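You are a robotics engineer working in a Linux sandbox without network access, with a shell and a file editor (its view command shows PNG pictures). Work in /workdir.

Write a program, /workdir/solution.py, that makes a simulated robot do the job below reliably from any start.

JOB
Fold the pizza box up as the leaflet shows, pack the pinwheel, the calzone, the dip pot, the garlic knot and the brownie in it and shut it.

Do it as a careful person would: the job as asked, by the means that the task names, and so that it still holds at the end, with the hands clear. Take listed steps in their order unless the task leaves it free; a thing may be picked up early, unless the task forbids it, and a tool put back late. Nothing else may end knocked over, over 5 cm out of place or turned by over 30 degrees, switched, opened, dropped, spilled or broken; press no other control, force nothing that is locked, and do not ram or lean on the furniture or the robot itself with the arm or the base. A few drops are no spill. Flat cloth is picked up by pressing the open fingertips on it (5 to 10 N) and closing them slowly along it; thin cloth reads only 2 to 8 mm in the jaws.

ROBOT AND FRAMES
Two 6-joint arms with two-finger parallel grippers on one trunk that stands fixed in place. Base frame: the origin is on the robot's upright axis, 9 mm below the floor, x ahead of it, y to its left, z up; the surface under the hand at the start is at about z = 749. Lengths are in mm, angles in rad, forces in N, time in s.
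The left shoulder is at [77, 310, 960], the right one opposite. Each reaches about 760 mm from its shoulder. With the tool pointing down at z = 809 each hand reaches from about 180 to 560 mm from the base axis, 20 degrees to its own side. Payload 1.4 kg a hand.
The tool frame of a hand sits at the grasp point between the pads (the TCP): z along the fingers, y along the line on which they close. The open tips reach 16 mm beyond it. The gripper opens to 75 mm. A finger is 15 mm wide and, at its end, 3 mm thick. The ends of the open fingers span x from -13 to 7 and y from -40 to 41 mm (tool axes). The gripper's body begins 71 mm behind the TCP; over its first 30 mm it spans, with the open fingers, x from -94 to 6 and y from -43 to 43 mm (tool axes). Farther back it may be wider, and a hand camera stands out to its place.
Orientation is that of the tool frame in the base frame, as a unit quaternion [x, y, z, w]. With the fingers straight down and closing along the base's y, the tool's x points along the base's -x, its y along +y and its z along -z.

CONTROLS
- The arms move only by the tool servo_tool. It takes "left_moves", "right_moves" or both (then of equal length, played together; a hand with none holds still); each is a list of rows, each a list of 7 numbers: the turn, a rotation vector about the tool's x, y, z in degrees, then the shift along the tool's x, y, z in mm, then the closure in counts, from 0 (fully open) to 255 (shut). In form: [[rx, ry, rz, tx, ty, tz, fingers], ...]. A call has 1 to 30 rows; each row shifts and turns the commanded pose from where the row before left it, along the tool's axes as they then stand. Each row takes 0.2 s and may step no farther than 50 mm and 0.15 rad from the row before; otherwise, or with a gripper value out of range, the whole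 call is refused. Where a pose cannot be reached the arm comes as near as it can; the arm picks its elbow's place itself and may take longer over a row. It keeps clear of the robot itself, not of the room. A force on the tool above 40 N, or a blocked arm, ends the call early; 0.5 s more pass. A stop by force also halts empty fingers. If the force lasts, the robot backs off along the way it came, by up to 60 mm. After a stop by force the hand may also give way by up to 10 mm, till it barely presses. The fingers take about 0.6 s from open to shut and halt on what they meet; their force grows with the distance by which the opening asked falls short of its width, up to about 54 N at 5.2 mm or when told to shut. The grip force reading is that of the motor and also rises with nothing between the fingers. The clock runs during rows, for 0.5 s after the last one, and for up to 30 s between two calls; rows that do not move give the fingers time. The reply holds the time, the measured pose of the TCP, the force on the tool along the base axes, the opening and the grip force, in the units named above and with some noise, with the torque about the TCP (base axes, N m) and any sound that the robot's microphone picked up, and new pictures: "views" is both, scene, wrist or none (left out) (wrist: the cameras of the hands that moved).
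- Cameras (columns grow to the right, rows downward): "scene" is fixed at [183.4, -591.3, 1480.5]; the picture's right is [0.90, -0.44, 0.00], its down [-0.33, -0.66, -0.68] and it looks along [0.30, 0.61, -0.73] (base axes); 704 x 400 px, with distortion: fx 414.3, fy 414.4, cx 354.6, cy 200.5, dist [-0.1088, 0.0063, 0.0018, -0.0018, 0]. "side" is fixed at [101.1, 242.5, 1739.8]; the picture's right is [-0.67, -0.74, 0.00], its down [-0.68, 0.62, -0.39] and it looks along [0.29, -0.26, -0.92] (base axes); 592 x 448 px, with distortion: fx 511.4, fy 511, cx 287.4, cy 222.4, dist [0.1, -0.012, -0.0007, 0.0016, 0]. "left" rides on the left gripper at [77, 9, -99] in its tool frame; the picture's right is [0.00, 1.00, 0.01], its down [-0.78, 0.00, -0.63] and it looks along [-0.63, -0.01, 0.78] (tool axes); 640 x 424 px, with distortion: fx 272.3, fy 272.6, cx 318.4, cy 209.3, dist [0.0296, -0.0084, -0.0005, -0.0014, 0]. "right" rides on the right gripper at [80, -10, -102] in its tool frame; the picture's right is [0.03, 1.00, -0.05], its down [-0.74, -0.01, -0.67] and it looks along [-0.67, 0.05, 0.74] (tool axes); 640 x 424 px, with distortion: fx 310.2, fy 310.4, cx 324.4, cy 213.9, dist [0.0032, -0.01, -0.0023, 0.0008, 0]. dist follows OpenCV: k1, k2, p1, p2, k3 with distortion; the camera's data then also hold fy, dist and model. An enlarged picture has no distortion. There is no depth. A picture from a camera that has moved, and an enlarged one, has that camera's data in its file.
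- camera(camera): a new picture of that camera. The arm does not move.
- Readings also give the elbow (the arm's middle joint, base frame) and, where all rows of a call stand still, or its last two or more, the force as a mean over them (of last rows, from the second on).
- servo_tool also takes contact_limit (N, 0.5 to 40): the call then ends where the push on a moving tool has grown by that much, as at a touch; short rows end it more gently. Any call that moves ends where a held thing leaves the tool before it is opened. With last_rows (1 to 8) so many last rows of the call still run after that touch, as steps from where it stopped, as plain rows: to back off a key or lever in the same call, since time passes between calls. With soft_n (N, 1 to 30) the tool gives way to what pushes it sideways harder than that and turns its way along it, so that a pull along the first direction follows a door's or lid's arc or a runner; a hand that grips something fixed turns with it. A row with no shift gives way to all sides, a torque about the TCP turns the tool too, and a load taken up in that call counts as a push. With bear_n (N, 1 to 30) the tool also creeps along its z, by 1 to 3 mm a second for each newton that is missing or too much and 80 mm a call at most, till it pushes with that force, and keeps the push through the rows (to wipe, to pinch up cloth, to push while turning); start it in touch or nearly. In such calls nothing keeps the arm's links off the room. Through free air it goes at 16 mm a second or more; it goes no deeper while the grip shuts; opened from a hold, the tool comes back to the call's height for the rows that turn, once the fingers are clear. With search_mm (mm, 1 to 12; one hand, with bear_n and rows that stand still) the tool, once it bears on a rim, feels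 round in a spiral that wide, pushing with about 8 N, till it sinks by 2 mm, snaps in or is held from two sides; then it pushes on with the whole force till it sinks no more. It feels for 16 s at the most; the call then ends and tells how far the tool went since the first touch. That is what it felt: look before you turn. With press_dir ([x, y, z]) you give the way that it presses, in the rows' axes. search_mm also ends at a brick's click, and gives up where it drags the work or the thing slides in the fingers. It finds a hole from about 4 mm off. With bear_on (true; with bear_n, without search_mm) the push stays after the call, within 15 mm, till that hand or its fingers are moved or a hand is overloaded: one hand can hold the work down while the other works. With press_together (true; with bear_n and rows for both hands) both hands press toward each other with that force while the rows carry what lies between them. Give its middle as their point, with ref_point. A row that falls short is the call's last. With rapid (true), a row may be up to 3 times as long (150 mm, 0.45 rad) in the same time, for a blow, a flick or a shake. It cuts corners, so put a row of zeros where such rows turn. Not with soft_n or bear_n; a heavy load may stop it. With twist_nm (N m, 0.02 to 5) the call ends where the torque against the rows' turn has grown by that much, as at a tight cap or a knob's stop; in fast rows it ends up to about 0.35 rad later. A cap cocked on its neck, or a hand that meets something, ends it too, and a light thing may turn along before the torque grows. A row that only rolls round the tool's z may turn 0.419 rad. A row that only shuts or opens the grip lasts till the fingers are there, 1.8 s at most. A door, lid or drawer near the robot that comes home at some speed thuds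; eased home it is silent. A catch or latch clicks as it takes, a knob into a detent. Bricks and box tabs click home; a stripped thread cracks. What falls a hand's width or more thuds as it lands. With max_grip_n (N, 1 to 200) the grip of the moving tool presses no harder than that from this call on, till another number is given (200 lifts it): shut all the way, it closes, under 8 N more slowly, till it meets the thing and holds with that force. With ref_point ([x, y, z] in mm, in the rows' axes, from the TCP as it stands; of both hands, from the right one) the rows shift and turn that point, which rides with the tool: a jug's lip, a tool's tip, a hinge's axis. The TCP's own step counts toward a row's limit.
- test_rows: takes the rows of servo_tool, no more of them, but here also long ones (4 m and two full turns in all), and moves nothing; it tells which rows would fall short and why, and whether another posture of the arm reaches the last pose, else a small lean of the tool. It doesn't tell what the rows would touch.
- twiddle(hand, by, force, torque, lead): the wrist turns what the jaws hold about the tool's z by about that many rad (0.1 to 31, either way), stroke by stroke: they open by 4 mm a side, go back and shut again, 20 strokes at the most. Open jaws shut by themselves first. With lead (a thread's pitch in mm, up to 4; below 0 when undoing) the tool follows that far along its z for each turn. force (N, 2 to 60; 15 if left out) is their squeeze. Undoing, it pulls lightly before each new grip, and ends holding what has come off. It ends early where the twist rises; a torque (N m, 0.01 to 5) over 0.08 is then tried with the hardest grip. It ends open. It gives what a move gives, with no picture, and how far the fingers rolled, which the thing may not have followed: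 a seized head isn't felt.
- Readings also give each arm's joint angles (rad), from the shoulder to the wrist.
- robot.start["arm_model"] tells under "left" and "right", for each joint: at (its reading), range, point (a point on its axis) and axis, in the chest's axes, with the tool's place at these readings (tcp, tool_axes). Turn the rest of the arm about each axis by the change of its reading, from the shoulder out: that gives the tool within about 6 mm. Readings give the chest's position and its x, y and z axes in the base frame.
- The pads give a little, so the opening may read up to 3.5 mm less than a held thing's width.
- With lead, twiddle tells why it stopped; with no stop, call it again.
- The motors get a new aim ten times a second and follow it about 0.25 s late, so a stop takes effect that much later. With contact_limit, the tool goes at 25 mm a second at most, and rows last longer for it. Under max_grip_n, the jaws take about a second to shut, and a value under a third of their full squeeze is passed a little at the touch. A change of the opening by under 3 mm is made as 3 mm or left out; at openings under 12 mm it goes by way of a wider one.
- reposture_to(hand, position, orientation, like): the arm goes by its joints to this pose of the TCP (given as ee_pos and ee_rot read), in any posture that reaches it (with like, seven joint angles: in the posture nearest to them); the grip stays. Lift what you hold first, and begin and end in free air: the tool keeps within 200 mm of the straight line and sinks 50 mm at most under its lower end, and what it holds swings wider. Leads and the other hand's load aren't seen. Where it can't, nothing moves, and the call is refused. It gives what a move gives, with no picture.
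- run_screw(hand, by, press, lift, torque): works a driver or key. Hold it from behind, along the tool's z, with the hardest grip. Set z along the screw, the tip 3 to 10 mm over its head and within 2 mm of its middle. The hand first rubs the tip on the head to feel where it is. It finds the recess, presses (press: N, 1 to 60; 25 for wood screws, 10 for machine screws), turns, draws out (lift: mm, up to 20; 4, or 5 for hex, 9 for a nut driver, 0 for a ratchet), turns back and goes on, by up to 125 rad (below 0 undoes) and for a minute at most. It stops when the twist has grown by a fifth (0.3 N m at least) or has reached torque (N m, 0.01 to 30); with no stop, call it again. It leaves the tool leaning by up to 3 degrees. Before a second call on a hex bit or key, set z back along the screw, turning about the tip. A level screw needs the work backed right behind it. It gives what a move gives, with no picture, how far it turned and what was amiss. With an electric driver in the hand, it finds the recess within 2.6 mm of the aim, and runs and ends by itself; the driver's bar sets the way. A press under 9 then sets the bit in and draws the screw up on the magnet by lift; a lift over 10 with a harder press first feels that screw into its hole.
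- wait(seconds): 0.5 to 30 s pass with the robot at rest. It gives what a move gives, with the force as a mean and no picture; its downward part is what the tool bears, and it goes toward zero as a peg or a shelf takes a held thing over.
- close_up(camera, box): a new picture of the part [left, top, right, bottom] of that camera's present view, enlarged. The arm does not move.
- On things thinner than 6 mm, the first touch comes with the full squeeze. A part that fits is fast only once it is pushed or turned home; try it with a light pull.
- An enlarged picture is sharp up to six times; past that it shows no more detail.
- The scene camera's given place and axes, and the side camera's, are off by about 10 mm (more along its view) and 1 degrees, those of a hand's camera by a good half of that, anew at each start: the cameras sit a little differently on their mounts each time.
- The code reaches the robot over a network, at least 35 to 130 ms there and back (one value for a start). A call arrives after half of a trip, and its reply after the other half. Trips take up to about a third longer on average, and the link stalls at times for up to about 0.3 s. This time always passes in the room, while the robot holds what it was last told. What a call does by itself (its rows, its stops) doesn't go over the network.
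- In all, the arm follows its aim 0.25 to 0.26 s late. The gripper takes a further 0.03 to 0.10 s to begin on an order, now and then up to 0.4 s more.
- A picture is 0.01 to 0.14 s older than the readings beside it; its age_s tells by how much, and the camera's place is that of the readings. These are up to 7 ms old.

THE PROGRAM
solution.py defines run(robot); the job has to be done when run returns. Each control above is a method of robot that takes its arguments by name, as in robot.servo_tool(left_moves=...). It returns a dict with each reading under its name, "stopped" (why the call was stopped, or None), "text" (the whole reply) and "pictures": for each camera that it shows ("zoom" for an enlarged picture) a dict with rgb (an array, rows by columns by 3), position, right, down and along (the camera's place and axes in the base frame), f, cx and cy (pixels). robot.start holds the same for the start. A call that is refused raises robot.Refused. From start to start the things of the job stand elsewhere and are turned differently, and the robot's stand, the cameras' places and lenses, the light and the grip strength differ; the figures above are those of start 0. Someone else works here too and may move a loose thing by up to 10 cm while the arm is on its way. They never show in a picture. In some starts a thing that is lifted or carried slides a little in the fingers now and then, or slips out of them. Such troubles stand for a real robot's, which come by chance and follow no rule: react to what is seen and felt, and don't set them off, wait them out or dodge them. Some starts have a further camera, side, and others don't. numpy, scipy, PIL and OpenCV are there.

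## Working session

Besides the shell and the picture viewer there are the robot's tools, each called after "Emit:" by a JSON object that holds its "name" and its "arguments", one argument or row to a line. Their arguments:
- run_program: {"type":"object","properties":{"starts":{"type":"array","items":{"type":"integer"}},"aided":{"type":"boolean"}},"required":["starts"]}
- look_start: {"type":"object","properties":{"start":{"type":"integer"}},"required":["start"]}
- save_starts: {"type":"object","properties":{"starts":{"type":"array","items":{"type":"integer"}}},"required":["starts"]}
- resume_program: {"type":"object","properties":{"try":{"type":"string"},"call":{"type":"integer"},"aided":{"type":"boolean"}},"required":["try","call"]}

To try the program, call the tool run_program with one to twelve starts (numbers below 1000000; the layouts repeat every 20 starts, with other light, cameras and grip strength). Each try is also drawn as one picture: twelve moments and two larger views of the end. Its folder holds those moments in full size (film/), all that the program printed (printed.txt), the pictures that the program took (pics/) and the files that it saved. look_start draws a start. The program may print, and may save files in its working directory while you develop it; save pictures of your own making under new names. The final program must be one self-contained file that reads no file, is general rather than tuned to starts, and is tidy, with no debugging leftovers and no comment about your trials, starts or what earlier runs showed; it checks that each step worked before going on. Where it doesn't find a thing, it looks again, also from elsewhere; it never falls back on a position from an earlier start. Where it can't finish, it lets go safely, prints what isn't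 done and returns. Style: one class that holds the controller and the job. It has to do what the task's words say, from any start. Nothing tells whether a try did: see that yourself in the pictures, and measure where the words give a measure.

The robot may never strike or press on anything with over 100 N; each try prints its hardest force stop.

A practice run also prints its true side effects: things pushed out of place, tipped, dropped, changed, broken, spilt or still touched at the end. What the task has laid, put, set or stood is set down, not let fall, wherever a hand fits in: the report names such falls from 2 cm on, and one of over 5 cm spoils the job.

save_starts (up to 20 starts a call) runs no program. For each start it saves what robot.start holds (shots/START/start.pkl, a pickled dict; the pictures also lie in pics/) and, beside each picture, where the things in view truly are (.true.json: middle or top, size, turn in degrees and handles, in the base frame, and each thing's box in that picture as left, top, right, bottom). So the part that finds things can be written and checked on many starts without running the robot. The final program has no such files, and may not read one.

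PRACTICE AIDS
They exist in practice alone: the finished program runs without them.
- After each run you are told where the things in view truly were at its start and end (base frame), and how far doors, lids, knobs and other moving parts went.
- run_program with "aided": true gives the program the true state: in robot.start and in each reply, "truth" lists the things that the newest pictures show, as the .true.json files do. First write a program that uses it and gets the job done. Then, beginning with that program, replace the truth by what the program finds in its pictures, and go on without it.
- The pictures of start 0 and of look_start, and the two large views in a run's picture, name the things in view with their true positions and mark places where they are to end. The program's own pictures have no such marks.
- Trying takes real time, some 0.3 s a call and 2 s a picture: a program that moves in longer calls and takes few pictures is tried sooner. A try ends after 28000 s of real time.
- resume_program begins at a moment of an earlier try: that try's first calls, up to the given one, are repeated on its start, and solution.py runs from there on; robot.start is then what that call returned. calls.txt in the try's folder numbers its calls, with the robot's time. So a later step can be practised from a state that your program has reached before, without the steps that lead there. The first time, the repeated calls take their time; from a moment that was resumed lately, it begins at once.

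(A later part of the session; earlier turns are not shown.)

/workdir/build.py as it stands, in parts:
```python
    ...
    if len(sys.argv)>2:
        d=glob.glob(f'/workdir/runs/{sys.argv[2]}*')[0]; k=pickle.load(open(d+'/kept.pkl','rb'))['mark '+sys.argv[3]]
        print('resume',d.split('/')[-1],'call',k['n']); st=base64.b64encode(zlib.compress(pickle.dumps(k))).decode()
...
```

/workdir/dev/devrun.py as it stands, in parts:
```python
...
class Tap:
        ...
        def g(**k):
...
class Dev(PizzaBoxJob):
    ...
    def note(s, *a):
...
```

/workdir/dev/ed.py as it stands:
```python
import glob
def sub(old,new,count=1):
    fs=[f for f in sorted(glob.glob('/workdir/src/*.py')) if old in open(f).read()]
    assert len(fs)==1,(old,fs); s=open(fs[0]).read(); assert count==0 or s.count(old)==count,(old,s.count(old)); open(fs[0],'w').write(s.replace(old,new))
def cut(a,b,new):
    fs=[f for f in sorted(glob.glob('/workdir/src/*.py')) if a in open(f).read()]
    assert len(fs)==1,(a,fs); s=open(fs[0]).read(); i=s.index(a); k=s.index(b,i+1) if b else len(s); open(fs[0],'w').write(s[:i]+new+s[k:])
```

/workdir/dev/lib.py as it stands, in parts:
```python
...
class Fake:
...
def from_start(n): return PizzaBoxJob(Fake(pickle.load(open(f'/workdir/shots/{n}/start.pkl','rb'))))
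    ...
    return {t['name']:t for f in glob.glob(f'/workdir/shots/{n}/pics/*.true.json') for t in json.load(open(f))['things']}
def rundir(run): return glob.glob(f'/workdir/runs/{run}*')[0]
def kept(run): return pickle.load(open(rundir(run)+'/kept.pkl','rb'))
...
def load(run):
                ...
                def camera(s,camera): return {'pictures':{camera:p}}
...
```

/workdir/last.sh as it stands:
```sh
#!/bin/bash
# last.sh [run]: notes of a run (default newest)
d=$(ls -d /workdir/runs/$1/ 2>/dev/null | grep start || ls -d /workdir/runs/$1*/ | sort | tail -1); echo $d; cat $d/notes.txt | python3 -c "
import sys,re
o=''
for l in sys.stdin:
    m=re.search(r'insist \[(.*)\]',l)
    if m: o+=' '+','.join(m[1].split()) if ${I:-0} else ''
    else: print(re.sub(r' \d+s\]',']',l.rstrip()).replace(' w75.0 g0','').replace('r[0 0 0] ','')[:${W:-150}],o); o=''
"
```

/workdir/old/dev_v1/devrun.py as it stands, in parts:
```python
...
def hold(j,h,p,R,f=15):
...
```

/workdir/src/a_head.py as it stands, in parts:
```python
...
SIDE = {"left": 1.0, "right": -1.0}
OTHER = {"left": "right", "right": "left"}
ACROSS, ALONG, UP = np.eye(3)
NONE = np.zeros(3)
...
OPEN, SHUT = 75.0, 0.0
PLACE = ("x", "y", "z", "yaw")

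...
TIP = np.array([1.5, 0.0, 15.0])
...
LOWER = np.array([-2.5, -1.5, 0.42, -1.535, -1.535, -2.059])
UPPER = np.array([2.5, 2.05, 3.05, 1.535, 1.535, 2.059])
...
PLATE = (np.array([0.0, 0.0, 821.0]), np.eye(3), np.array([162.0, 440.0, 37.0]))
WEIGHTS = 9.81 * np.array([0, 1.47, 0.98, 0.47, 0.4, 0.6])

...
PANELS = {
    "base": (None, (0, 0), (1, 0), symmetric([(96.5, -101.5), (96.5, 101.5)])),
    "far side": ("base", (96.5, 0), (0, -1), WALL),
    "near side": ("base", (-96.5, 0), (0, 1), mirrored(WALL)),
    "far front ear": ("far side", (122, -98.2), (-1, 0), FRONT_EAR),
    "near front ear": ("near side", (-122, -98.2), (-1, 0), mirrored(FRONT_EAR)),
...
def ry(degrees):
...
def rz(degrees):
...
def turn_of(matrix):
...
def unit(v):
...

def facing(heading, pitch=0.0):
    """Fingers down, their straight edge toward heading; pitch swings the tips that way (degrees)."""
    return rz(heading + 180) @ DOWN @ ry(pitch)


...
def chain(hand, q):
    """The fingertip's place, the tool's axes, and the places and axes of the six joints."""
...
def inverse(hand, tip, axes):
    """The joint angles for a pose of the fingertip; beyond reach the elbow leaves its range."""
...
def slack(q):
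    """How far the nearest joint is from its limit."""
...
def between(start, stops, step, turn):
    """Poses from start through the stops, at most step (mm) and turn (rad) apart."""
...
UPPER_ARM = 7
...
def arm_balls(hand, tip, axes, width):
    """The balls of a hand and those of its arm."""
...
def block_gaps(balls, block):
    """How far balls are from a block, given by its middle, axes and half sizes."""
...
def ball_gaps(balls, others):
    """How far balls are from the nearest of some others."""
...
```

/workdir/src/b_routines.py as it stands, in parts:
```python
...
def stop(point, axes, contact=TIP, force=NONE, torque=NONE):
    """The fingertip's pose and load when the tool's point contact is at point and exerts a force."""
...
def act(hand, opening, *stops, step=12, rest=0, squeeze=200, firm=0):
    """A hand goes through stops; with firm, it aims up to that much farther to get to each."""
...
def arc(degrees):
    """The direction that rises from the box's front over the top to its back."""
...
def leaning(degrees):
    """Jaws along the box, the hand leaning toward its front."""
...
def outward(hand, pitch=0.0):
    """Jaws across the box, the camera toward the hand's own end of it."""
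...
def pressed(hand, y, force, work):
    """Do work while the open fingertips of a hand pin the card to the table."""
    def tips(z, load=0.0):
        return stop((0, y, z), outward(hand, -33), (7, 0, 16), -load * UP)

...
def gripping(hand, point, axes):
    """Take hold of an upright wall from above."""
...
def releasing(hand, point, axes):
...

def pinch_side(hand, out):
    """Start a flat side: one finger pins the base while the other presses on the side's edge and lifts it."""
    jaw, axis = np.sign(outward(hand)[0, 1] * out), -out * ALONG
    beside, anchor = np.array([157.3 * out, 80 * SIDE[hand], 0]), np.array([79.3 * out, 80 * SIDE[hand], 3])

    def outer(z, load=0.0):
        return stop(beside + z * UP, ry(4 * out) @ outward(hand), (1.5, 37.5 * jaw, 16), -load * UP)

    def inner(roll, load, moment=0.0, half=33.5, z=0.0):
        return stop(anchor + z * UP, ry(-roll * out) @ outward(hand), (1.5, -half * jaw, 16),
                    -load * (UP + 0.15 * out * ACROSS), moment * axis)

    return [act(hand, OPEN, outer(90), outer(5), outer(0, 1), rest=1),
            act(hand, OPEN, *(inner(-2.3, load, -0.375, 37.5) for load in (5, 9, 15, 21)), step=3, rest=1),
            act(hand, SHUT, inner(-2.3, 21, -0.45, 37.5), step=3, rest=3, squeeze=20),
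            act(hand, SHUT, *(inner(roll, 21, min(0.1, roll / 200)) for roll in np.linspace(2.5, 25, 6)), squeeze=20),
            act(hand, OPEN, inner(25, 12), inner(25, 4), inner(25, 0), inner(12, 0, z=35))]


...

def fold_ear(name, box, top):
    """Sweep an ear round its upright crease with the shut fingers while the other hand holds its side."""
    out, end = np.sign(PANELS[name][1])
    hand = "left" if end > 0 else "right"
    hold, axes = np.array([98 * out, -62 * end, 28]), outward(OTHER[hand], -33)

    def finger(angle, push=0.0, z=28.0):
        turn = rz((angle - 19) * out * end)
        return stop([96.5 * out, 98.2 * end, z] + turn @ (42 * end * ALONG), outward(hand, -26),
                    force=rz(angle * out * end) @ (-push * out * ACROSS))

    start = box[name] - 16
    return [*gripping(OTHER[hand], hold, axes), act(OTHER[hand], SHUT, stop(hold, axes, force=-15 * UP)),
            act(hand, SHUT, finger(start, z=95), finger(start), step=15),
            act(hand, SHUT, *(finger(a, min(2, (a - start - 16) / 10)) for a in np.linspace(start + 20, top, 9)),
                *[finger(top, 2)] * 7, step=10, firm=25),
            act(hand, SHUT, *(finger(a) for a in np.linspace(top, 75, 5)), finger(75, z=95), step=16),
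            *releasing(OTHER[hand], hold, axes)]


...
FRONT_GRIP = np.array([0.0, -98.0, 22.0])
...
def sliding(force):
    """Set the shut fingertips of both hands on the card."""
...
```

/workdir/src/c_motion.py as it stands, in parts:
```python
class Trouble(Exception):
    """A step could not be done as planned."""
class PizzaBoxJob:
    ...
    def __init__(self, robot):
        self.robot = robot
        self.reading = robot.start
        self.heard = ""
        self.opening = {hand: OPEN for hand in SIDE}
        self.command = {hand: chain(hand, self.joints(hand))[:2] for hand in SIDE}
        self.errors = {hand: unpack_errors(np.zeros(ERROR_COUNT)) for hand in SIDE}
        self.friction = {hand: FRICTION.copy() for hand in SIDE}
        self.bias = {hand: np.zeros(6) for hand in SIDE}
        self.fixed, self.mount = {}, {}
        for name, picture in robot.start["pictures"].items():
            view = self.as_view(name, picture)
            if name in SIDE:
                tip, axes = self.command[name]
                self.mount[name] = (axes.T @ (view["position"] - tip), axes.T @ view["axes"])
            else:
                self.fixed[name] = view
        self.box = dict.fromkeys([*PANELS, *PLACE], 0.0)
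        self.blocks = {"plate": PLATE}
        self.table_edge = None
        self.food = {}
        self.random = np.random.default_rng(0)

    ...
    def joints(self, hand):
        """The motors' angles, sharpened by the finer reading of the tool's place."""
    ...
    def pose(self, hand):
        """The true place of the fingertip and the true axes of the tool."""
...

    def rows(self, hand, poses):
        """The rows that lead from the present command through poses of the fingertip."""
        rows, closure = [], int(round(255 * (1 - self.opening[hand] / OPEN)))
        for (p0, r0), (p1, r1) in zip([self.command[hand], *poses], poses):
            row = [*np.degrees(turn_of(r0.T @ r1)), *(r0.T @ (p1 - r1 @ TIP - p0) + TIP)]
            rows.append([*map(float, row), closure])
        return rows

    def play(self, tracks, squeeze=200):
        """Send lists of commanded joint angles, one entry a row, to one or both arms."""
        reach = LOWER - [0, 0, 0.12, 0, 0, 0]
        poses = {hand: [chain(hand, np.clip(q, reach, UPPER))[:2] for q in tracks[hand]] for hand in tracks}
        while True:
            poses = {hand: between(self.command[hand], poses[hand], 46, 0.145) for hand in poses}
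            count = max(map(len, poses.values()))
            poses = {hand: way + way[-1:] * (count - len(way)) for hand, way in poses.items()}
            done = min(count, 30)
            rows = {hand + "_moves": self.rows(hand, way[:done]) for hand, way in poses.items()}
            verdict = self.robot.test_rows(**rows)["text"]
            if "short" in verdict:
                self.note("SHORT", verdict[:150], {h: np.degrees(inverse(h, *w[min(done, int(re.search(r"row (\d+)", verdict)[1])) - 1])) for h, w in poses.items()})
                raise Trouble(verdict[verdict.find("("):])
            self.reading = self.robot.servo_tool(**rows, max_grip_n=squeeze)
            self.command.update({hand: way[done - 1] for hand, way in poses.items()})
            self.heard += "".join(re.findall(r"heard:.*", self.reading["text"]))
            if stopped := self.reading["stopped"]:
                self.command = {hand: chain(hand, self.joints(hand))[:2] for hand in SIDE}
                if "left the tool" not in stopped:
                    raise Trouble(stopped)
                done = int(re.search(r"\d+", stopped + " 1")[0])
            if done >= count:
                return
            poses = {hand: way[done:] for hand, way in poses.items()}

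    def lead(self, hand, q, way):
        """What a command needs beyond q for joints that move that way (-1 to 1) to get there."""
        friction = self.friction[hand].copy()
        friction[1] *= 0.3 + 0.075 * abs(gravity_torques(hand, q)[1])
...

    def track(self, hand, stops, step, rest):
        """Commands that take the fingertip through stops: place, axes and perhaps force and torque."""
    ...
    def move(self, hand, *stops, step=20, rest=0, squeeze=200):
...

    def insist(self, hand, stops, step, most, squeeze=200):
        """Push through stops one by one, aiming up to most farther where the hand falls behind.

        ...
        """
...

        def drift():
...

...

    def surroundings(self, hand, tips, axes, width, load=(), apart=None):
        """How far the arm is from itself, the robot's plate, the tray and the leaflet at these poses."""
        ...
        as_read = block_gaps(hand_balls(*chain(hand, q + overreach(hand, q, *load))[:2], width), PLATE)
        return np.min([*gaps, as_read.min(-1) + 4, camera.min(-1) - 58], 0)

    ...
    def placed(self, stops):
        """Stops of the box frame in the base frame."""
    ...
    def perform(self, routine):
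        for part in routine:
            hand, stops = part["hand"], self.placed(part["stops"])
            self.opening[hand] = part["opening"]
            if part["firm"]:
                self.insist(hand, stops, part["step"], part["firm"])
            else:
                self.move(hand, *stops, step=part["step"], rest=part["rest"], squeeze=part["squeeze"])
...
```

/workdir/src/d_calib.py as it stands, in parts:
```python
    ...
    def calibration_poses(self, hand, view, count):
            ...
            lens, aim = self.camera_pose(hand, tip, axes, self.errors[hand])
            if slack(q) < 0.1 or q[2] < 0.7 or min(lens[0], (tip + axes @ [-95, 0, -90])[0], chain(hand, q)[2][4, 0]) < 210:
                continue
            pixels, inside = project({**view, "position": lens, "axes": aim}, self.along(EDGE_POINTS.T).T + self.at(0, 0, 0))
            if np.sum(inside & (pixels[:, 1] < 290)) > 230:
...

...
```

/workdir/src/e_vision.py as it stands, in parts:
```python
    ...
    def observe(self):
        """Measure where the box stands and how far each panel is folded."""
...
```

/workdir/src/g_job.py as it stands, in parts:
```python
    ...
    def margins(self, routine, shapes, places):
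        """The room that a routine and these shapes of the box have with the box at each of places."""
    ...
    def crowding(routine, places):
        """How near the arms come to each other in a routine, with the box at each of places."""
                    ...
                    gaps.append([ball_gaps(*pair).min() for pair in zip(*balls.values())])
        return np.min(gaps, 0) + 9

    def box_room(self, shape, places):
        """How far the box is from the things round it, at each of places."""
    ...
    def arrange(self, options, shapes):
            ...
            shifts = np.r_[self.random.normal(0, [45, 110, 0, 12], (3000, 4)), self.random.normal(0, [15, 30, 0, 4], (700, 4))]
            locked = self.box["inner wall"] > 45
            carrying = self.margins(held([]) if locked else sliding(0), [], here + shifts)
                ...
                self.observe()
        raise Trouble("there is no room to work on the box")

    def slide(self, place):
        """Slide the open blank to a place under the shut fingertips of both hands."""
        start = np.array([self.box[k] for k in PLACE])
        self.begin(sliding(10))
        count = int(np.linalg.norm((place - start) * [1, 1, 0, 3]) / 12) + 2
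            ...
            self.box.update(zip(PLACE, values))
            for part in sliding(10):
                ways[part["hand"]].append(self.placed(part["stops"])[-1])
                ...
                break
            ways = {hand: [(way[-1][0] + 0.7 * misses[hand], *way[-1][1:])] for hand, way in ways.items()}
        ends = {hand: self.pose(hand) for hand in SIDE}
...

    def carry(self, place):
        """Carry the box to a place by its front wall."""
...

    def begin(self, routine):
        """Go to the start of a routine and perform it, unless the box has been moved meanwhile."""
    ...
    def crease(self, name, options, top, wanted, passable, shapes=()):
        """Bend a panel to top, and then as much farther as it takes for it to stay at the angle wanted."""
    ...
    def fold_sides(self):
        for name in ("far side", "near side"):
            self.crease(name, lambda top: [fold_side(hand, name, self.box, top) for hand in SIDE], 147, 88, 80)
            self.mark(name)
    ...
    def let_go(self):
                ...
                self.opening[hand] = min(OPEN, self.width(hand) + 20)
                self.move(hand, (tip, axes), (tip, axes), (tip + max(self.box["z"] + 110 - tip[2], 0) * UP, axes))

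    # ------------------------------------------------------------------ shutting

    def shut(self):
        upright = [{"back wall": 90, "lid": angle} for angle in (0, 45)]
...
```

```bash
cd /workdir && cat > dev/b1.py <<'E'
exec(open('/workdir/dev/lib.py').read())
import re,collections
HIT=[];FREE=[];c=collections.Counter()
for s in (0,1,2):
  for h,P,R,t in kept(f'055_start{s}')['D']:
    m=re.search(r'\(row (\d+): (.*?); short by ([\d.]+) mm and ([\d.]+)',t)
    c[(m and m[2],m and int(m[1])>7,t[:7])]+=1
    if m and int(m[1])>7 and 'body' in m[2]:
        k=int(m[1])-6; HIT.append((h,P[k],R[k],float(m[3]),s)); FREE.append((h,P[k-2],R[k-2]))
    elif not m and 'refused' not in t: FREE.append((h,P[-1],R[-1]))
if __name__=='__main__':
    for k,v in c.items(): print(k,v)
    j=from_start(0); o=[]
    for h,p,R,sh,s in HIT:
        b=arm_balls(h,p,R,75); g=block_gaps(b[:-UPPER_ARM],PLATE); o.append((j.surroundings(h,p,R,75),g.min(),int(g.argmin()),h,p,np.degrees(inverse(h,p,R))))
    print(np.percentile([e[0] for e in o],[1,5,25,50,75,90,95,99]),len(o),len(b))
    print(np.percentile([j.surroundings(h,p,R,75) for h,p,R in FREE],[0,1,5,25,50]))
    np.set_printoptions(precision=0)
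    for e in sorted(o,key=lambda e:-e[0])[:120:3]: print('%.0f %.0f'%e[:2],*e[2:])
E
python3 dev/b1.py
```

```text
(None, None, 'every r') 528
('joint 4 at its end (1 is at the shoulder)', False, 'right h') 870
('joint 4 at its end (1 is at the shoulder)', False, 'left ha') 880
("the arm would meet the robot's body", True, 'right h') 209
("the arm would meet the robot's body", True, 'left ha') 205
("the arm can't take that pose from this posture", False, 'left ha') 6
("the arm can't take that pose from this posture", False, 'right h') 2
[-14.52 -11.33  -6.05  -2.2   -0.03   1.75   2.93   5.84] 414 102
[-19.2   -8.46  -4.44   2.93   7.47]
14 14 84 right [ 212. -205.  779.] [ 11.  -7. 161.  11. -16.  22.]
6 6 84 right [ 199. -437.  789.] [-38. -13. 161.  11.   1. -27.]
5 5 65 right [305. 103. 793.] [ 72.  35. 121. -11.  21. -91.]
4 4 20 right [ 205. -299.  748.] [  6.  14. 149.  25.  -7. -51.]
4 4 84 left [258. 329. 749.] [-15.  14. 153.  11. -38. -65.]
4 4 20 left [213. 217. 807.] [ -6. -15. 158.  26.  10. -48.]
3 3 57 left [236. 190. 763.] [-32.  13. 141.  31.  13.  79.]
3 3 57 left [289.  62. 802.] [-51.   4. 154. -10.   5. 107.]
3 3 51 left [215.  50. 761.] [-45.  17. 143.  -1.  29.  28.]
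2 2 26 right [ 249. -113.  749.] [ 58.  17. 145.   2.  12. -33.]
2 2 20 left [233. 365. 757.] [ 48.  19. 146.  19.  26.  -6.]
2 2 57 left [ 265. -104.  754.] [-63.  34. 121. -11.  12.  48.]
2 2 57 left [ 255. -139.  777.] [-60.  36. 112.   1.  30.  75.]
2 2 7 right [209. -19. 797.] [ 54.  15. 130.  16. -16.  -7.]
2 2 20 right [215. -71. 739.] [ 37.  21. 152. -18. -35. -26.]
2 2 57 left [274.   1. 765.] [-61.  34. 109.  36.   2.  86.]
1 1 84 left [319. 192. 761.] [-35.  11. 158. -17. -31. -56.]
1 1 31 right [162.  -4. 881.] [ 83. -13. 146.  17.  34.  85.]
1 1 57 left [256. -36. 747.] [-51.  29. 131.  -4.  32.  91.]
1 1 26 right [279. -58. 788.] [ 59.  22. 123.  34.   5. -99.]
1 1 51 right [ 238. -275.  765.] [-23.   4. 162.  10. -17.  62.]
1 1 84 left [315. 441. 772.] [ 46.  19. 137.   8.  31.  10.]
1 1 20 left [220. 327. 752.] [ 29.   9. 155.  14.  12. -22.]
1 1 24 left [220. 411. 765.] [ 28.   7. 149.  24. -21. -73.]
1 1 57 left [269. -52. 755.] [-61.  30. 124.   8.  11. 104.]
1 1 84 left [307. 141. 746.] [-47.  31. 123.  28. -35. -63.]
1 1 84 right [ 316. -302.  796.] [ 27.   8. 152.   1.  47.  32.]
1 1 84 right [ 301. -224.  771.] [ 36.   8. 153.   4.  38.  68.]
1 1 84 right [ 274. -305.  741.] [ 25.  20. 151.   9.  44.  66.]
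0 0 84 left [275.  -0. 746.] [ -54.   27.  129.    9.  -12. -103.]
0 0 26 right [257. -31. 771.] [ 42.  17. 145.  -4. -36. -90.]
0 0 26 right [278.  72. 772.] [ 59.  27. 130. -11. -15. -83.]
0 0 51 left [241. -70. 750.] [-64.  30. 133. -24.   1.   7.]
-0 -0 26 right [247.  94. 745.] [ 57.  35. 126. -16. -29. -54.]
-0 -0 57 left [260. -85. 775.] [-55.  30. 137. -33.  30.  58.]
-0 -0 84 right [314. -33. 751.] [ 52.  25. 149. -30.  26.  91.]
-0 -0 57 left [260.  13. 771.] [-66.  27. 121.  18. -12.  36.]
-0 -0 51 right [ 212. -202.  749.] [  9.  11. 156.  14. -10.  68.]
-0 -0 20 right [ 241. -393.  770.] [-53.  10. 151.  25. -42. -94.]
-0 -0 7 right [191.  36. 785.] [ 57.  22. 128.   5. -18.  26.]
```

```bash
cd /workdir && cat > /tmp/t.py <<'E'
exec(open('/workdir/dev/lib.py').read())
import re
np.set_printoptions(precision=0)
for f in sorted(glob.glob('runs/054*/notes.txt')):
  for l in open(f):
    if 'SHORT' in l and 'body' in l:
        h=l.split()[3]; q=np.radians([float(v) for v in re.search(h+r': \[(.*?)\]',l)[1].split()])
        p,R,P,A=chain(h,q); b=arm_balls(h,p,R,75); g=block_gaps(b[:-UPPER_ARM],PLATE); s=ball_gaps(b[:88],b[-UPPER_ARM:])
        print(f[5:16],h,np.degrees(q),p,'plate %.0f'%g.min(),g.argmin(),'self %.0f'%s.min(),s.argmin(),b[s.argmin()],'wrist',P[3])
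E
python3 /tmp/t.py; W=130 ./last.sh 054_start15 | tail -42
```

```text
054_start1/ right [  8. -12. 165.  11. -22. -88.] [ 254. -245.  777.] plate 1 26 self 52 85 [ 209. -279.  956.   33.] wrist [ 188. -282. 1027.]
054_start1/ right [  8.  -9. 166.   7. -22. -88.] [ 255. -248.  770.] plate 1 26 self 53 85 [ 209. -280.  948.   33.] wrist [ 188. -283. 1019.]
054_start10 right [ 42.  -6. 163.  -8.  -8. -48.] [ 251. -141.  783.] plate 1 24 self 82 85 [ 194. -181.  956.   33.] wrist [ 166. -206. 1020.]
054_start15 right [ 46.  22. 136.  15. -17. -20.] [211. -89. 745.] plate 3 20 self 90 84 [ 192. -205.  849.   17.] wrist [ 245. -107. 1000.]
054_start15 right [ 56.  28. 122.  20.   7.  38.] [239. -22. 754.] plate -14 84 self 172 84 [130. -60. 861.  17.] wrist [ 235.  -35. 1014.]
054_start15 right [ 56.  28. 122.  20.   7.  38.] [240. -22. 754.] plate -14 84 self 173 84 [130. -59. 861.  17.] wrist [ 236.  -35. 1014.]
054_start5/ right [ 52.  -1. 154.  -1.  -6. -45.] [241. -92. 791.] plate -4 23 self 108 84 [ 230. -228.  869.   17.] wrist [ 172. -158. 1033.]
054_start8/ right [  3.  15. 148.  31. -25. -74.] [ 206. -257.  753.] plate 5 20 self 61 20 [ 177. -273.  840.   10.] wrist [ 279. -290. 1000.]
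054_start8/ right [ 14. -15. 143.  42.  -6.  -6.] [ 230. -242.  852.] plate 47 1 self -11 84 [ 130. -292.  964.   17.] wrist [ 235. -257. 1111.]
054_start8/ left [-98.  10. 103.  64. -32.  73.] [145. -29. 974.] plate 105 40 self 183 51 [  96.   31. 1026.   10.] wrist [  14.  -13. 1179.]
[4] scene 0.98 1.00 [-0.2 -0.6  0.8] 
[6] side 1.00 1.00 [-3.   0.1  0.2] 
[47] left 8 {0: [266.6 205.8], 1: [411.6 189.8]} [0.3 1.5 0.8 1.2 1.2 0.9] [ 0.1 -0.1 -0.1  0.1  0.  -0. ] 
[88] right 10 {0: [248.  202.8], 1: [383. 201.]} [0.2 1.6 1.2 1.2 0.9 0.9] [-0.1 -0.  -0.4  0.2 -0.1 -0. ] 
[88] adjusted 0.98 [303.7, -4.92, 740.5, -20.9] 
[89] off [ 0.5 -1.2  2.   0.5] 
[97] tray [555.8   1.3 740.5] -13.0 [ 48.5 213.5  30. ] leaflet 44.0 
[97] MARK cal 
[97] first far side 0.00 147 
[97] margins [-35.1, 13.5] 
[104] L [-3 64 6] e[-3 2 -1] r[0 1 1] w74.8 g0 | X=303 Y=-4 YAW=-21 
[106] R [120 -83 4] e[0 -3 0] | 
[108] R [119 -82 3] e[3 -2 0] w74.8 g0 | 
[110] R [118 -82 2] e[1 -2 0] w61.6 g6 | 
[112] R [114 -84 15] e[5 -4 -3] r[0 1 0] w54.0 g5 | fs=30 
[114] R [116 -76 45] e[4 4 -1] r[0 -1 0] | fs=10 
[116] R [123 -53 59] e[4 -2 0] r[-1 -1 0] | 
[118] R [96 -55 37] e[5 -4 -7] r[-1 0 -1] w75.0 g1 | fs=41 
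[120] R [111 -50 26] e[0 0 0] | fs=15 
[122] R [91 -52 34] e[7 -1 -5] | fs=47 
[132] R [48 -51 40] e[4 0 1] r[0 -1 -1] w75.0 g1 | fs=106 
[143] SHORT right hand would fall short: row 4 (row 4: the arm would meet the robot's body; short by 3.0 mm and 0.0 rad; no clear  
[143] TROUBLE (row 4: the arm would meet the robot's body; short by 3.0 mm and 0.0 rad; no clear posture reaches the last pose fro 
[161] seen | fs=84 ffe=-3 X=269 Y=17 YAW=-28 
[161] AGAIN far side 83.9 151.9 
[161] margins [-41.5, -8.02] 
[161] move [269.7  16.2 740.5 -27.2] by [38.1 -9.   0.   6.9] 21.4 
[170] L [-4 191 4] e[-4 1 0] r[0 1 0] w0.0 g46 | fbe=-3 
[171] SHORT right hand would fall short: row 6, 7, 8, 9, 10 (row 6: the arm would meet the robot's body; short by 9.0 mm and 0.0 r 
[171] TROUBLE (row 6: the arm would meet the robot's body; short by 9.0 mm and 0.0 rad; no clear posture reaches the last pose fro 
[185] seen | 
[185] MARK far side 
[185] first near side 0.00 147 
[185] margins [-45.7, -47.6] 
[185] move [270.1  16.1 740.5 -27.2] by [ 95.6 106.2   0.    7.6] 13.5 
[192] L [-3 190 4] e[-3 0 0] r[0 1 0] w0.0 g46 | 
[193] SHORT right hand would fall short: row 6, 7, 8, 9, 10 (row 6: the arm would meet the robot's body; short by 9.0 mm and 0.0 r 
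[193] TROUBLE (row 6: the arm would meet the robot's body; short by 9.0 mm and 0.0 rad; no clear posture reaches the last pose fro 
[193]     if s.robot.troubles > LIMIT: raise RuntimeError('too many troubles') 
RuntimeError: too many troubles 
 
[193] real 339.7 cpu 26.1 
```

```bash
cd /workdir && cat dev/tl2.py; cat dev/p1.py; I=1 W=130 ./last.sh 054_start15 | sed -n 20,24p | cut -c1-250;  W=130 ./last.sh 054_start10 | grep -v slide | tail -32; W=130 ./last.sh 054_start8 | grep -v slide | tail -22
```

```text
exec(open('/workdir/dev/lib.py').read())
log=pickle.load(open(rundir(sys.argv[1])+'/log.pkl','rb'))
for e in log:
    if int(sys.argv[2])<=e['n']<=int(sys.argv[3]) and e.get('truth') and e['call']=='servo_tool':
        T={t['name'][10:]:t for t in e['truth'] if t['name'].startswith('pizza')}
        print(e['n'],T['']['centre'] if '' in T else '',{k:T[k]['now'] for k in sys.argv[4:] if k in T},np.int32(e['right_contact_force']),np.int32(e['left_contact_force']))
exec(open('/workdir/dev/lib.py').read())
import time
np.set_printoptions(precision=0)
def sim(j):
    o=[]
    def mv(p): o.append('->(%d,%d,%d)'%(p[0],p[1],p[3])); j.box.update(zip(PLACE,p))
    j.slide=j.carry=mv; j.observe=lambda:None; last=[]
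    j.note=lambda *a:last.append(a[1]) if a[0]=='margins' else None
    def A(tag,opt,shapes=(),**after):
        o.append(tag)
        try: j.arrange(opt,shapes); o.append('%d:%.0f'%(np.argmax(last[-1]),max(last[-1])))
        except Trouble: o.append('FAIL %.0f'%max(last[-1]))
        j.box.update(after)
    for n in ('far side','near side'): A(n[0]+'S',lambda:[fold_side(h,n,j.box,149) for h in SIDE],**{n:87,n[:-4]+'back ear':-15,n[:-4]+'front ear':-15})
    for h,e in (('left','back'),('right','front')):
        for n in (f'far {e} ear',f'near {e} ear'): A(n[0]+e[0],lambda:[fold_ear(n,j.box,153)],**{n:87})
    A('front',lambda:[sum(fold_front(w),[]) for w in (-1,1)],**{'front wall':90,'wall top':80,'inner wall':100})
    A('lid',lambda:[raise_lid(j.box,x) for x in (30,-30)],[{"back wall": angle} for angle in (15, 30, 50, 70, 90)],**{'back wall':37,'lid':14})
    for n,t,w in (('near wing',157,89),('far wing',157,89),('flap',100,58)): A(n,lambda:[held(fold_lid_edge(n,j.box,t,k)) for k in (12,22,32)],**{n:w})
    A('shut',lambda:[shut_lid(j.box)])
    return ' '.join(o)
if __name__=='__main__':
  for run in sys.argv[1:]:
    t=time.time(); print(run,sim(from_state(kept(run)['mark cal'])),'%.0fs'%(time.time()-t))
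[120] R [111 -50 26] e[0 0 0] | fs=15 
[122] R [91 -52 34] e[7 -1 -5] | fs=47 
[132] R [48 -51 40] e[4 0 1] r[0 -1 -1] w75.0 g1 | fs=106  -4,1,4 -1,1,1 1,1,1 -4,0,0 -4,0,-1
[143] SHORT right hand would fall short: row 4 (row 4: the arm would meet the robot's body; short by 3.0 mm and 0.0 rad; no clear   -11,0,-2 -3,0,2 -4,-1,-1 -2,0,1 -3,-1,0
[143] TROUBLE (row 4: the arm would meet the robot's body; short by 3.0 mm and 0.0 rad; no clear posture reaches the last pose fro 
[294] SHORT right hand would fall short: row 3, 4, 5, 6 (row 3: the arm would meet the robot's body; short by 6.0 mm and 0.0 rad;  
[294] TROUBLE (row 3: the arm would meet the robot's body; short by 6.0 mm and 0.0 rad; another posture of the arm reaches the las 
[308] seen | 
[308] AGAIN near side 8.70 147 
[308] margins [14.7, 14.7] 
[317] R [-7 -61 4] e[-7 1 -3] r[0 1 1] w74.5 g0 | 
[319] L [-119 49 59] e[0 -2 0] w74.9 g0 | 
[321] L [-71 48 50] e[20 -3 6] r[0 -4 1] w74.9 g0 | X=388 YAW=-2 
[323] L [-112 51 27] e[0 1 1] w74.9 g0 | 
[325] L [-73 45 44] e[11 -5 6] r[-1 -2 1] w74.9 g0 | 
[335] L [-44 54 37] e[0 4 -3] r[-1 -5 1] w74.9 g0 | 
[357] L [-26 51 24] e[2 1 -2] r[4 -7 1] w74.9 g0 | 
[359] L [-81 46 105] e[0 -4 3] r[-1 0 0] w74.9 g0 | 
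[361] R [7 -61 98] e[7 1 4] r[1 -2 0] w74.5 g0 | X=390 
[369] seen | 
[369] AGAIN near side 9.20 147 
[369] margins [15.5, 15.5] 
[376] R [-8 -63 4] e[-8 -2 -2] r[0 1 0] w74.5 g0 | 
[378] L [-119 52 59] e[0 1 0] w74.9 g0 | 
[380] L [-66 46 52] e[25 -4 8] r[-1 -4 2] w74.9 g0 | X=396 Y=-100 YAW=-5 
[382] L [-114 53 25] e[-2 2 -1] r[1 1 0] w74.9 g0 | 
[384] L [-59 40 55] e[25 -10 16] r[-2 -6 2] w74.9 g0 | 
[394] L [-43 55 35] e[1 5 -4] r[-1 -5 1] w74.9 g0 | 
[416] L [-24 51 25] e[4 1 -1] r[4 -7 1] w74.9 g0 | 
[418] L [-79 49 105] e[2 -1 2] r[-1 0 0] w74.9 g0 | 
[420] R [8 -59 96] e[8 3 2] r[0 -1 0] w74.5 g0 | 
[430] seen | 
[430] AGAIN near side 9.50 147 
[430]     if s.robot.troubles > LIMIT: raise RuntimeError('too many troubles') 
RuntimeError: too many troubles 
 
[430] real 725.0 cpu 44.3 
[116] R [115 -84 17] e[6 -4 -1] r[0 -1 0] w54.6 g7 | fs=32 
[118] R [124 -76 50] e[12 4 4] r[0 -3 0] w74.9 g0 | fs=10 
[120] R [127 -52 57] e[8 -2 -3] r[-1 -2 0] w74.9 g0 | 
[122] R [93 -51 41] e[2 0 -3] r[0 -1 0] w74.9 g1 | fs=48 
[124] R [113 -49 27] e[1 1 0] w74.9 g0 | fs=17 
[126] R [88 -50 37] e[4 1 -2] r[1 -1 0] w74.9 g1 | fs=54 
[136] R [48 -51 40] e[5 -1 1] r[0 -2 1] w74.9 g1 | fs=108 
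[141] SHORT right hand would fall short: row 3 (row 3: the arm would meet the robot's body; short by 3.0 mm and 0.017 rad; no clea 
[141] TROUBLE (row 3: the arm would meet the robot's body; short by 3.0 mm and 0.017 rad; no clear posture reaches the last pose f 
[157] seen | fs=79 X=239 Y=-186 YAW=-19 
[157] AGAIN far side 79.1 157.0 
[157] margins [-34.5, -33.6] 
[157] move [ 238.1 -186.9  732.3  -18.7] by [ 49.4 -19.2   0.   10.6] 21.4 
[158] SHORT right hand would fall short: row 5, 6, 7 (row 5: the arm would meet the robot's body; short by 10.0 mm and 0.017 rad;  
[158] TROUBLE (row 5: the arm would meet the robot's body; short by 10.0 mm and 0.017 rad; no clear posture reaches the last pose  
[167] SHORT left hand would fall short: row 5, 6, 7 (row 5: the arm would meet the robot's body; short by 13.0 mm and 0.035 rad; n 
[173] seen | 
[173] AGAIN far side 79.1 167.0 
[173]     if s.robot.troubles > LIMIT: raise RuntimeError('too many troubles') 
RuntimeError: too many troubles 
 
[173] real 284.1 cpu 22.2 
```

```bash
cd /workdir && cat runs/054_start2/notes.txt | cut -c1-250; cat > /tmp/t.py <<'E'
exec(open('/workdir/dev/lib.py').read())
log=pickle.load(open('runs/054_start2/log.pkl','rb'))
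for e in log[-6:]:
    if e['call']=='servo_tool':
        print(e['n'],e['stopped'],[l for l in e['text'].split('\n') if not l.startswith(('left_','right_','chest'))],e['left_ee_pos'],e['cmd']['left'][0], [k for k in e if not k.startswith(('left','right'))])
E
python3 /tmp/t.py; cat dev/layouts.py | head -30
```

```text
[4 4s] scene 0.98 0.97 [-0.4  0.6  0.7]
[6 4s] side 1.00 1.00 [-6.8  0.8  0.1]
[33 44s] !! ["left hand out of reach, approached as far as the arm can: row 1 (row 1: the arm would meet the robot's body;
[35 46s] SHORT left hand would fall short: row 5, 6, 7, 8, 9, 14, 16, 17 (row 5: joint 4 at its end (1 is at the shoulder); short by 12.0 mm and 0.14 rad; no clear p {left: [-30.1  -5.7 134.8  42.   21.3  64.4]}
[35 46s]     raise Trouble(verdict[verdict.find("("):])
<run_path>.Trouble: (row 5: joint 4 at its end (1 is at the shoulder); short by 12.0 mm and 0.14 rad; no clear posture reaches the last pose from here)

[35 46s] real 51.1 cpu 6.43
27 None ['clock: 41.0', "left joints allow a turn about the tool's z of: [1.396, -2.793]"] [392.5, 125.5, 866.6] [392.9  159.42 850.9 ] ['stopped', 'text', 'clock', 'chest position', 'chest axes', 'truth', 'pictures', 'n', 'call', 'state', 'cmd']
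30 None ['clock: 44.3', "left joints allow a turn about the tool's z of: [0.349, -1.92]"] [200.0, 138.4, 861.8] [393.64 125.89 848.87] ['stopped', 'text', 'clock', 'chest position', 'chest axes', 'truth', 'pictures', 'n', 'call', 'state', 'cmd']
33 None ['clock: 45.5', "left hand out of reach, approached as far as the arm can: row 1 (row 1: the arm would meet the robot's body; short by 5.0 mm and 0.052 rad)", "left joints allow a turn about the tool's z of: [0.0, -2.269]"] [199.8, 139.1, 861.8] [187.82 133.54 854.61] ['stopped', 'text', 'clock', 'chest position', 'chest axes', 'truth', 'pictures', 'n', 'call', 'state', 'cmd']
exec(open('/workdir/dev/lib.py').read())
S=0.30; W,H=420,230; ims=[]
for n in range(20):
    T=true_start(n); T2=true_start(n+20); T={**T2,**T}; b=T['pizza box']
    im=np.full((H,W,3),255,np.uint8); px=lambda p:np.int32([(W/2-(p[1]-50)*S),H-(p[0])*S])
    R=rz(np.radians(b['yaw']))[:2,:2]
    for k,v in PANELS.items(): cv2.polylines(im,[np.array([px(R@p+b['centre'][:2]) for p in v[3]])],True,(0,0,0),1)
    F=[T[k] for k in ('pinwheel','calzone','dip pot','garlic knot','brownie') if k in T]
    for f in F: cv2.circle(im,tuple(px(f['centre'])),int(f['size'][0]/2*S),(0,120,255),-1)
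    t=T.get('baking tray')
    if t:
        r=rz(np.radians(t['yaw']))[:2,:2]; cv2.polylines(im,[np.array([px(r@(np.array(s)*t['size'][:2]/2)+t['centre'][:2]) for s in ((1,1),(1,-1),(-1,-1),(-1,1))])],True,(128,128,128),1)
    for y in (300,-300): cv2.circle(im,tuple(px((60,y))),5,(255,0,0),-1); cv2.circle(im,tuple(px((60,y))),int(500*S),(255,200,200),1)
    cv2.line(im,tuple(px((130,350))),tuple(px((130,-350))),(255,0,0),1); cv2.rectangle(im,(0,0),(W-1,H-1),(0,0,0))
    cv2.putText(im,'%d: %d %d %d'%(n,*b['centre'][:2],b['yaw']),(4,14),0,0.45,(0,0,200),1); ims.append(im)
    print(n,b['centre'],b['yaw'],t and (t['centre'],t['size'],t['yaw']))
cv2.imwrite('/workdir/pics/m.png',np.vstack([np.hstack(ims[i:i+4]) for i in range(0,20,4)]))
```

```bash
cd /workdir && cat > /tmp/e.py <<'E'
exec(open('/workdir/dev/ed.py').read())
sub('''WEIGHTS = 9.81''','''TRUNK = (np.array([0.0, 0.0, 1100.0]), np.eye(3), np.array([110.0, 150.0, 280.0]))
WEIGHTS = 9.81''')
sub('''{"plate": PLATE}''','''{"plate": PLATE, "trunk": TRUNK}''')
cut('    def play(self','    def lead(self','''    def reachable(self, poses):
        """Commanded poses in steps that rows can take, drawn back a little where the robot would meet itself."""
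        for _ in range(5):
            poses = {hand: between(self.command[hand], way, 46, 0.145) for hand, way in poses.items()}
            count = max(map(len, poses.values()))
            poses = {hand: way + way[-1:] * (count - len(way)) for hand, way in poses.items()}
            verdict = self.robot.test_rows(**self.rows(poses))["text"]
            shorts = re.findall(r"(\\w+) hand would fall short: row ([\\d, ]+)\\(row \\d+: (.*?);", verdict)
            if not shorts:
                return poses
            self.note("SHORT", verdict[:110], np.int32(np.degrees(inverse(shorts[0][0], *poses[shorts[0][0]][int(shorts[0][1].split(",")[0]) - 1]))))
            for hand, numbers, reason in shorts:
                away = 4 * (SIDE[hand] * ALONG if "other arm" in reason else ACROSS)
                for number in numbers.split(","):
                    tip, axes = poses[hand][int(number) - 1]
                    poses[hand][int(number) - 1] = (tip + away, axes)
        raise Trouble(reason)

    def play(self, tracks, squeeze=200):
        """Send lists of commanded joint angles, one entry a row, to one or both arms."""
        reach = LOWER - [0, 0, 0.12, 0, 0, 0]
        poses = {hand: [chain(hand, np.clip(q, reach, UPPER))[:2] for q in tracks[hand]] for hand in tracks}
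        while any(poses.values()):
            poses, done = self.reachable(poses), ROWS
            self.reading = self.robot.servo_tool(**self.rows(poses), max_grip_n=squeeze)
            self.command.update({hand: way[:done][-1] for hand, way in poses.items()})
            self.heard += "".join(re.findall(r"heard:.*", self.reading["text"]))
            stopped = self.reading["stopped"] or "".join(re.findall(r".*out of reach", self.reading["text"]))
            if stopped:
                self.command = {hand: chain(hand, self.joints(hand))[:2] for hand in SIDE}
                if "left the tool" not in stopped:
                    raise Trouble(stopped)
                done = int(re.search(r"\\d+", stopped + " 1")[0])
            poses = {hand: way[done:] for hand, way in poses.items()}

    def settle(self, hand):
        """Give a free arm its command outright, so that later rows count from a known pose."""
        tip, axes = self.command[hand]
        self.reading = self.robot.reposture_to(
            hand=hand, position=(tip - axes @ TIP).tolist(), orientation=Rotation.from_matrix(axes).as_quat().tolist(),
            like=[float(angle) for angle in self.reading[hand + "_joint angles"]])

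''')
cut('    def rows(self','    def reachable','''    def rows(self, poses):
        """The rows of one call that lead the hands from their commands through poses of the fingertips."""
        moves = {hand + "_moves": [] for hand in poses}
        for hand, way in poses.items():
            closure = int(round(255 * (1 - self.opening[hand] / OPEN)))
            for (p0, r0), (p1, r1) in zip([self.command[hand], *way], way[:ROWS]):
                row = [*np.degrees(turn_of(r0.T @ r1)), *(r0.T @ (p1 - r1 @ TIP - p0) + TIP)]
                moves[hand + "_moves"].append([*map(float, row), closure])
        return moves

''')
sub('PLACE = (','ROWS = 30\nPLACE = (')
cut('    def insist(self','    def surroundings','''    def insist(self, hand, stops, step, most, squeeze=200, hold=None):
        """Push through stops one by one, aiming up to most farther where the hand falls behind.

        If the other hand holds the work at the stop hold, it resists being dragged, and the stops follow it.
        """
        other, extra, resist = OTHER[hand], NONE, NONE
        anchor = self.pose(other)[0]

        def drift():
            return (self.pose(other)[0] - anchor) * [1, 1, 0]

        for tip, *rest in stops:
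            tracks = {hand: self.track(hand, [(tip + drift() + extra, *rest)], step, 0)}
            if hold and np.linalg.norm(drift()) > 3:
                resist = capped(resist - 1.5 * drift(), 30)
                tracks[other] = self.track(other, [(hold[0] + resist, *hold[1:])], 44, 0)[-1:]
            self.play(tracks, squeeze)
            self.note("   insist", np.int32(np.round(np.r_[(tip + drift() - self.pose(hand)[0]) @ rz(self.box["yaw"]), np.linalg.norm(drift())])))
            if np.linalg.norm(drift()) > 30:
                raise Trouble("the box slides away")
            extra = capped(extra + 0.6 * (tip + drift() - self.pose(hand)[0]), most)

''')
sub('''def facing(''','''def capped(vector, length):
    return vector / max(1, np.linalg.norm(vector) / length)


def facing(''')
sub('''as_read.min(-1) + 4, camera.min(-1) - 58''','''as_read.min(-1) - 2, camera.min(-1) - 66''')
sub('''        for part in routine:
            hand, stops = part["hand"], self.placed(part["stops"])
            self.opening[hand] = part["opening"]
            if part["firm"]:
                self.insist(hand, stops, part["step"], part["firm"])
''','''        last = {}
        for part in routine:
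            hand, stops = part["hand"], self.placed(part["stops"])
            self.opening[hand], last[hand] = part["opening"], stops[-1]
            if part["firm"]:
                self.insist(hand, stops, part["step"], part["firm"], hold=last.get(OTHER[hand]))
''')
sub('outward(hand, -33), (7, 0, 16)','outward(hand, -35), (7, 0, 16)')
cut('def pinch_side','def fold_ear','''def pinch_side(hand, name):
    """Start a flat side: one finger pins the base while the other presses on the side's edge and lifts it."""
    out = np.sign(PANELS[name][1][0])
    jaw, axis = np.sign(outward(hand)[0, 1] * out), -out * ALONG
    beside, anchor = np.array([156.3 * out, 20 * SIDE[hand], 0]), np.array([79.3 * out, 20 * SIDE[hand], 3])

    def outer(z, load=0.0):
        return stop(beside + z * UP, ry(4 * out) @ outward(hand), (1.5, 37.5 * jaw, 16), -load * UP)

    def inner(roll, load, moment=0.0, half=33.5, z=0.0):
        return stop(anchor + z * UP, ry(-roll * out) @ outward(hand), (1.5, -half * jaw, 16),
                    -load * (UP + 0.15 * out * ACROSS), moment * axis)

    return [act(hand, OPEN, outer(90), outer(5), outer(0, 1), rest=1),
            act(hand, OPEN, *(inner(-2.3, load, -0.375, 37.5) for load in (5, 9, 15, 21)), step=3, rest=1),
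            act(hand, SHUT, inner(-2.3, 21, -0.45, 37.5), step=3, rest=3, squeeze=20),
            act(hand, SHUT, *(inner(roll, 21, min(0.1, roll / 200)) for roll in np.linspace(2.5, 25, 6)), squeeze=20),
            act(hand, SHUT, *(inner(roll, 21, 0.1) for roll in (30, 35, 40, 45)), rest=3, squeeze=20),
            act(hand, OPEN, inner(45, 12), inner(45, 4), inner(45, 0), inner(30, 0, z=20), inner(10, 0, z=80))]


def fold_side(hand, name, box, top):
    """Bend a started side over to the angle top, from where it springs back to upright."""
    out, now = np.sign(PANELS[name][1][0]), min(box[name], 75)
    hinge, aside = np.array([96.5 * out, 55 * SIDE[hand], 1.5]), 9 * out * ACROSS
    contact = (7, 37.5 * np.sign(outward(hand)[0, 1] * out), 16)

    def pad(angle, push=0.0, away=NONE):
        spoke, normal = rz(90 * out) @ arc(angle), rz(90 * out) @ arc(angle + 90)
        roll = ry(out * np.interp(angle, [50, 90], [10, 0]))
        point = 50.8 * spoke - roll @ UP * np.interp(angle, [20, 30, 90], [15, 20, 13]) if angle < 90 else 38 * spoke
        force = push * unit(normal - UP * (angle > 125))
        return stop(hinge + point - 1.5 * normal + away, roll @ outward(hand, -25), contact, force)

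    return pressed(OTHER[hand], -72 * SIDE[hand], 21, [
        act(hand, OPEN, pad(now, away=aside + 60 * UP), pad(now, away=aside), pad(now, away=-aside / 2)),
        act(hand, OPEN, *(pad(a, np.clip((a - box[name]) / 12, 0, 3), -aside * (a < 60) / 2)
                          for a in np.arange(now + 6, 125, 10)), step=6, firm=30),
        act(hand, OPEN, pad(132, 5), pad(140, 10), *[pad(top, 14)] * 9, step=5, firm=35),
        act(hand, OPEN, pad(135, 4), *(pad(a) for a in (120, 100, 80, 65)), pad(65, away=60 * UP), step=15)])


''')
sub('''            self.crease(name, lambda top: [fold_side(''','''            self.crease(name, lambda _: [pinch_side(hand, name) for hand in SIDE], 0, 26, 18)
            self.crease(name, lambda top: [fold_side(''')
sub('''            if slack(q) < 0.1 or q[2] < 0.7 or min(lens[0], (tip + axes @ [-95, 0, -90])[0], chain(hand, q)[2][4, 0]) < 210:
                continue
''','''            if slack(q) < 0.1 or q[2] < 0.7 or min(lens[0], (tip + axes @ [-95, 0, -90])[0], tip[0] - 30) < 210:
                continue
''')
sub('''> 230:
                options''','''> 230 and self.surroundings(hand, tip, axes, OPEN) > 25:
                options''')
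cut('    def carry(self','    def begin(self','''    def carry(self, place, hand, point, axes):
        """Carry the box to a place by a wall."""
        start = np.array([self.box[k] for k in PLACE])
        self.begin(gripping(hand, point, axes))
        way = []
        for values in np.linspace(start, place, 5):
            self.box.update(zip(PLACE, values))
            way += self.placed([stop(point + 3 * UP, axes)])
        self.move(hand, *way, step=12, rest=1)
        self.insist(hand, way[-1:] * 3, 12, 15)
        self.perform(releasing(hand, point, axes))

    def handles(self):
        """The grips by which the box can be carried as it is now."""
        if self.box["inner wall"] > 45:
            return [("right", FRONT_GRIP, leaning(0))]
        return [(hand, np.array([97.5 * out, 0, 28]), outward(hand, -10)) for hand in SIDE
                for name, out in (("far side", 1), ("near side", -1)) if self.box[name] > 70]

''')
cut('            locked = self.box["inner wall"] > 45','        raise Trouble("there is no room to work','''            handles = self.handles()
            grips = [gripping(*handle) for handle in handles] or [sliding(0)]
            carrying = np.array([self.margins(grip, [], here + shifts).clip(max=self.margins(grip, [], here)) for grip in grips])
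            on_the_way = np.min([self.box_room(self.box, here + shifts * k) for k in (0.2, 0.4, 0.6, 0.8)], 0)
            free = on_the_way > min(5, self.box_room(self.box, here)[0] - 1)
            free &= carrying.max(0) > min(2, carrying.max() - 1)
            shifts, carrying = shifts[free], carrying[:, free]
            there = np.array([self.margins(routine, forms, here + shifts) for routine in routines])
            effort = np.linalg.norm(shifts * [1, 1, 0, 3], axis=1) / 25
            few = np.argsort(effort - np.minimum(there.max(0), 20))[:150]
            there = np.minimum(there[:, few], [self.crowding(routine, here + shifts[few]) for routine in routines]).max(0)
            choice = np.argmax(np.minimum(there, 20) - effort[few])
            best = few[choice]
            self.note("move", here[0], "by", shifts[best], there[choice], carrying[:, best])
            if there[choice] > max(margins) + 2:
                if handles:
                    self.carry(here[0] + shifts[best], *handles[carrying[:, best].argmax()])
                else:
                    self.slide(here[0] + shifts[best])
                self.observe()
''')
sub('return np.min(gaps, 0) + 9','return np.min(gaps, 0) + 3')
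sub('self.begin(sliding(10))','self.begin(sliding(8))')
sub('for part in sliding(10):','for part in sliding(8):')
sub('way[-1][0] + 0.7 * misses[hand]','way[-1][0] + 1.5 * misses[hand]')
sub('''0) * UP, axes))

    # ---''','''0) * UP, axes))
            with suppress(self.robot.Refused):
                self.settle(hand)

    # ---''')
E
python3 /tmp/e.py; sed -i 's/def mv(p):/def mv(p,*a):/; s/for n in (.far side.,.near side.): A(n\[0\]+.S.,/for n in ("far side","near side"): A(n[0]+"P",lambda:[pinch_side(h,n) for h in SIDE],**{n:26}); A(n[0]+"S",/' dev/p1.py; sed -i "s/def rundir(run): return glob.glob(f'\/workdir\/runs\/{run}\*')\[0\]/def rundir(run): return sorted(glob.glob(f'\/workdir\/runs\/{run}*'))[0]/" dev/lib.py; sed -i "s/d=glob.glob(f'\/workdir\/runs\/{sys.argv\[2\]}\*')\[0\]/d=sorted(glob.glob(f'\/workdir\/runs\/{sys.argv[2]}*'))[0]/" build.py; (python3 dev/p1.py 054_start1 054_start8 054_start15 & python3 dev/p1.py 054_start5 054_start10 045_start12; wait)
```

```text
054_start1 fP 1:16 fS 1:22 nP ->(400,-284,11) 1:20 nS ->(386,-215,8) 1:21 fb ->(374,-205,10) 0:22 nb ->(374,-198,7) 0:20 ff 0:17 nf ->(367,-151,7) 0:20 front 0:28 lid 1:17 near wing 0:20 far wing ->(356,-157,12) 0:23 flap 2:9 shut ->(362,-148,6) 0:20 27s
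054_start8 fP 1:38 fS 1:18 nP ->(365,-168,7) 1:6 nS 1:12 fb 0:11 nb 0:11 ff ->(352,-167,11) 0:20 nf ->(361,-161,5) 0:20 front 0:22 lid 1:21 near wing 0:15 far wing ->(361,-161,11) 0:23 flap 2:17 shut ->(358,-157,5) 0:20 21s
054_start15 fP 1:22 fS 1:17 nP ->(363,113,1) 0:12 nS ->(374,100,-8) 0:20 fb 0:16 nb 0:21 ff 0:9 nf 0:10 front 0:37 lid ->(340,-149,0) 1:32 near wing 1:12 far wing ->(333,-148,10) 0:22 flap 2:21 shut 0:22 16s
054_start5 fP 1:11 fS 1:18 nP ->(378,-153,7) 1:12 nS 0:12 fb 0:9 nb 0:12 ff ->(364,-151,7) 0:20 nf 0:22 front 0:25 lid 1:10 near wing 0:26 far wing ->(364,-154,11) 0:20 flap 2:15 shut ->(365,-144,5) 0:21 18s
054_start10 fP ->(387,-122,5) 1:20 fS 1:30 nP 1:11 nS 0:30 fb 0:26 nb 0:30 ff 0:30 nf 0:30 front 0:30 lid 1:23 near wing ->(394,-148,9) 0:19 far wing ->(398,-153,17) 0:20 flap ->(399,-144,11) 2:22 shut ->(400,-142,7) 0:21 24s
045_start12 fP 1:11 fS ->(282,-5,-8) 1:21 nP ->(344,61,-28) 1:11 nS 0:10 fb ->(342,78,-21) 0:23 nb ->(372,106,-13) 0:21 ff ->(359,113,-15) 0:20 nf ->(390,117,-14) 0:20 front 0:20 lid ->(330,-67,1) 0:5 near wing ->(297,-186,-6) 1:18 far wing ->(288,-187,2) 0:25 flap 2:21 shut 0:12 31s
```

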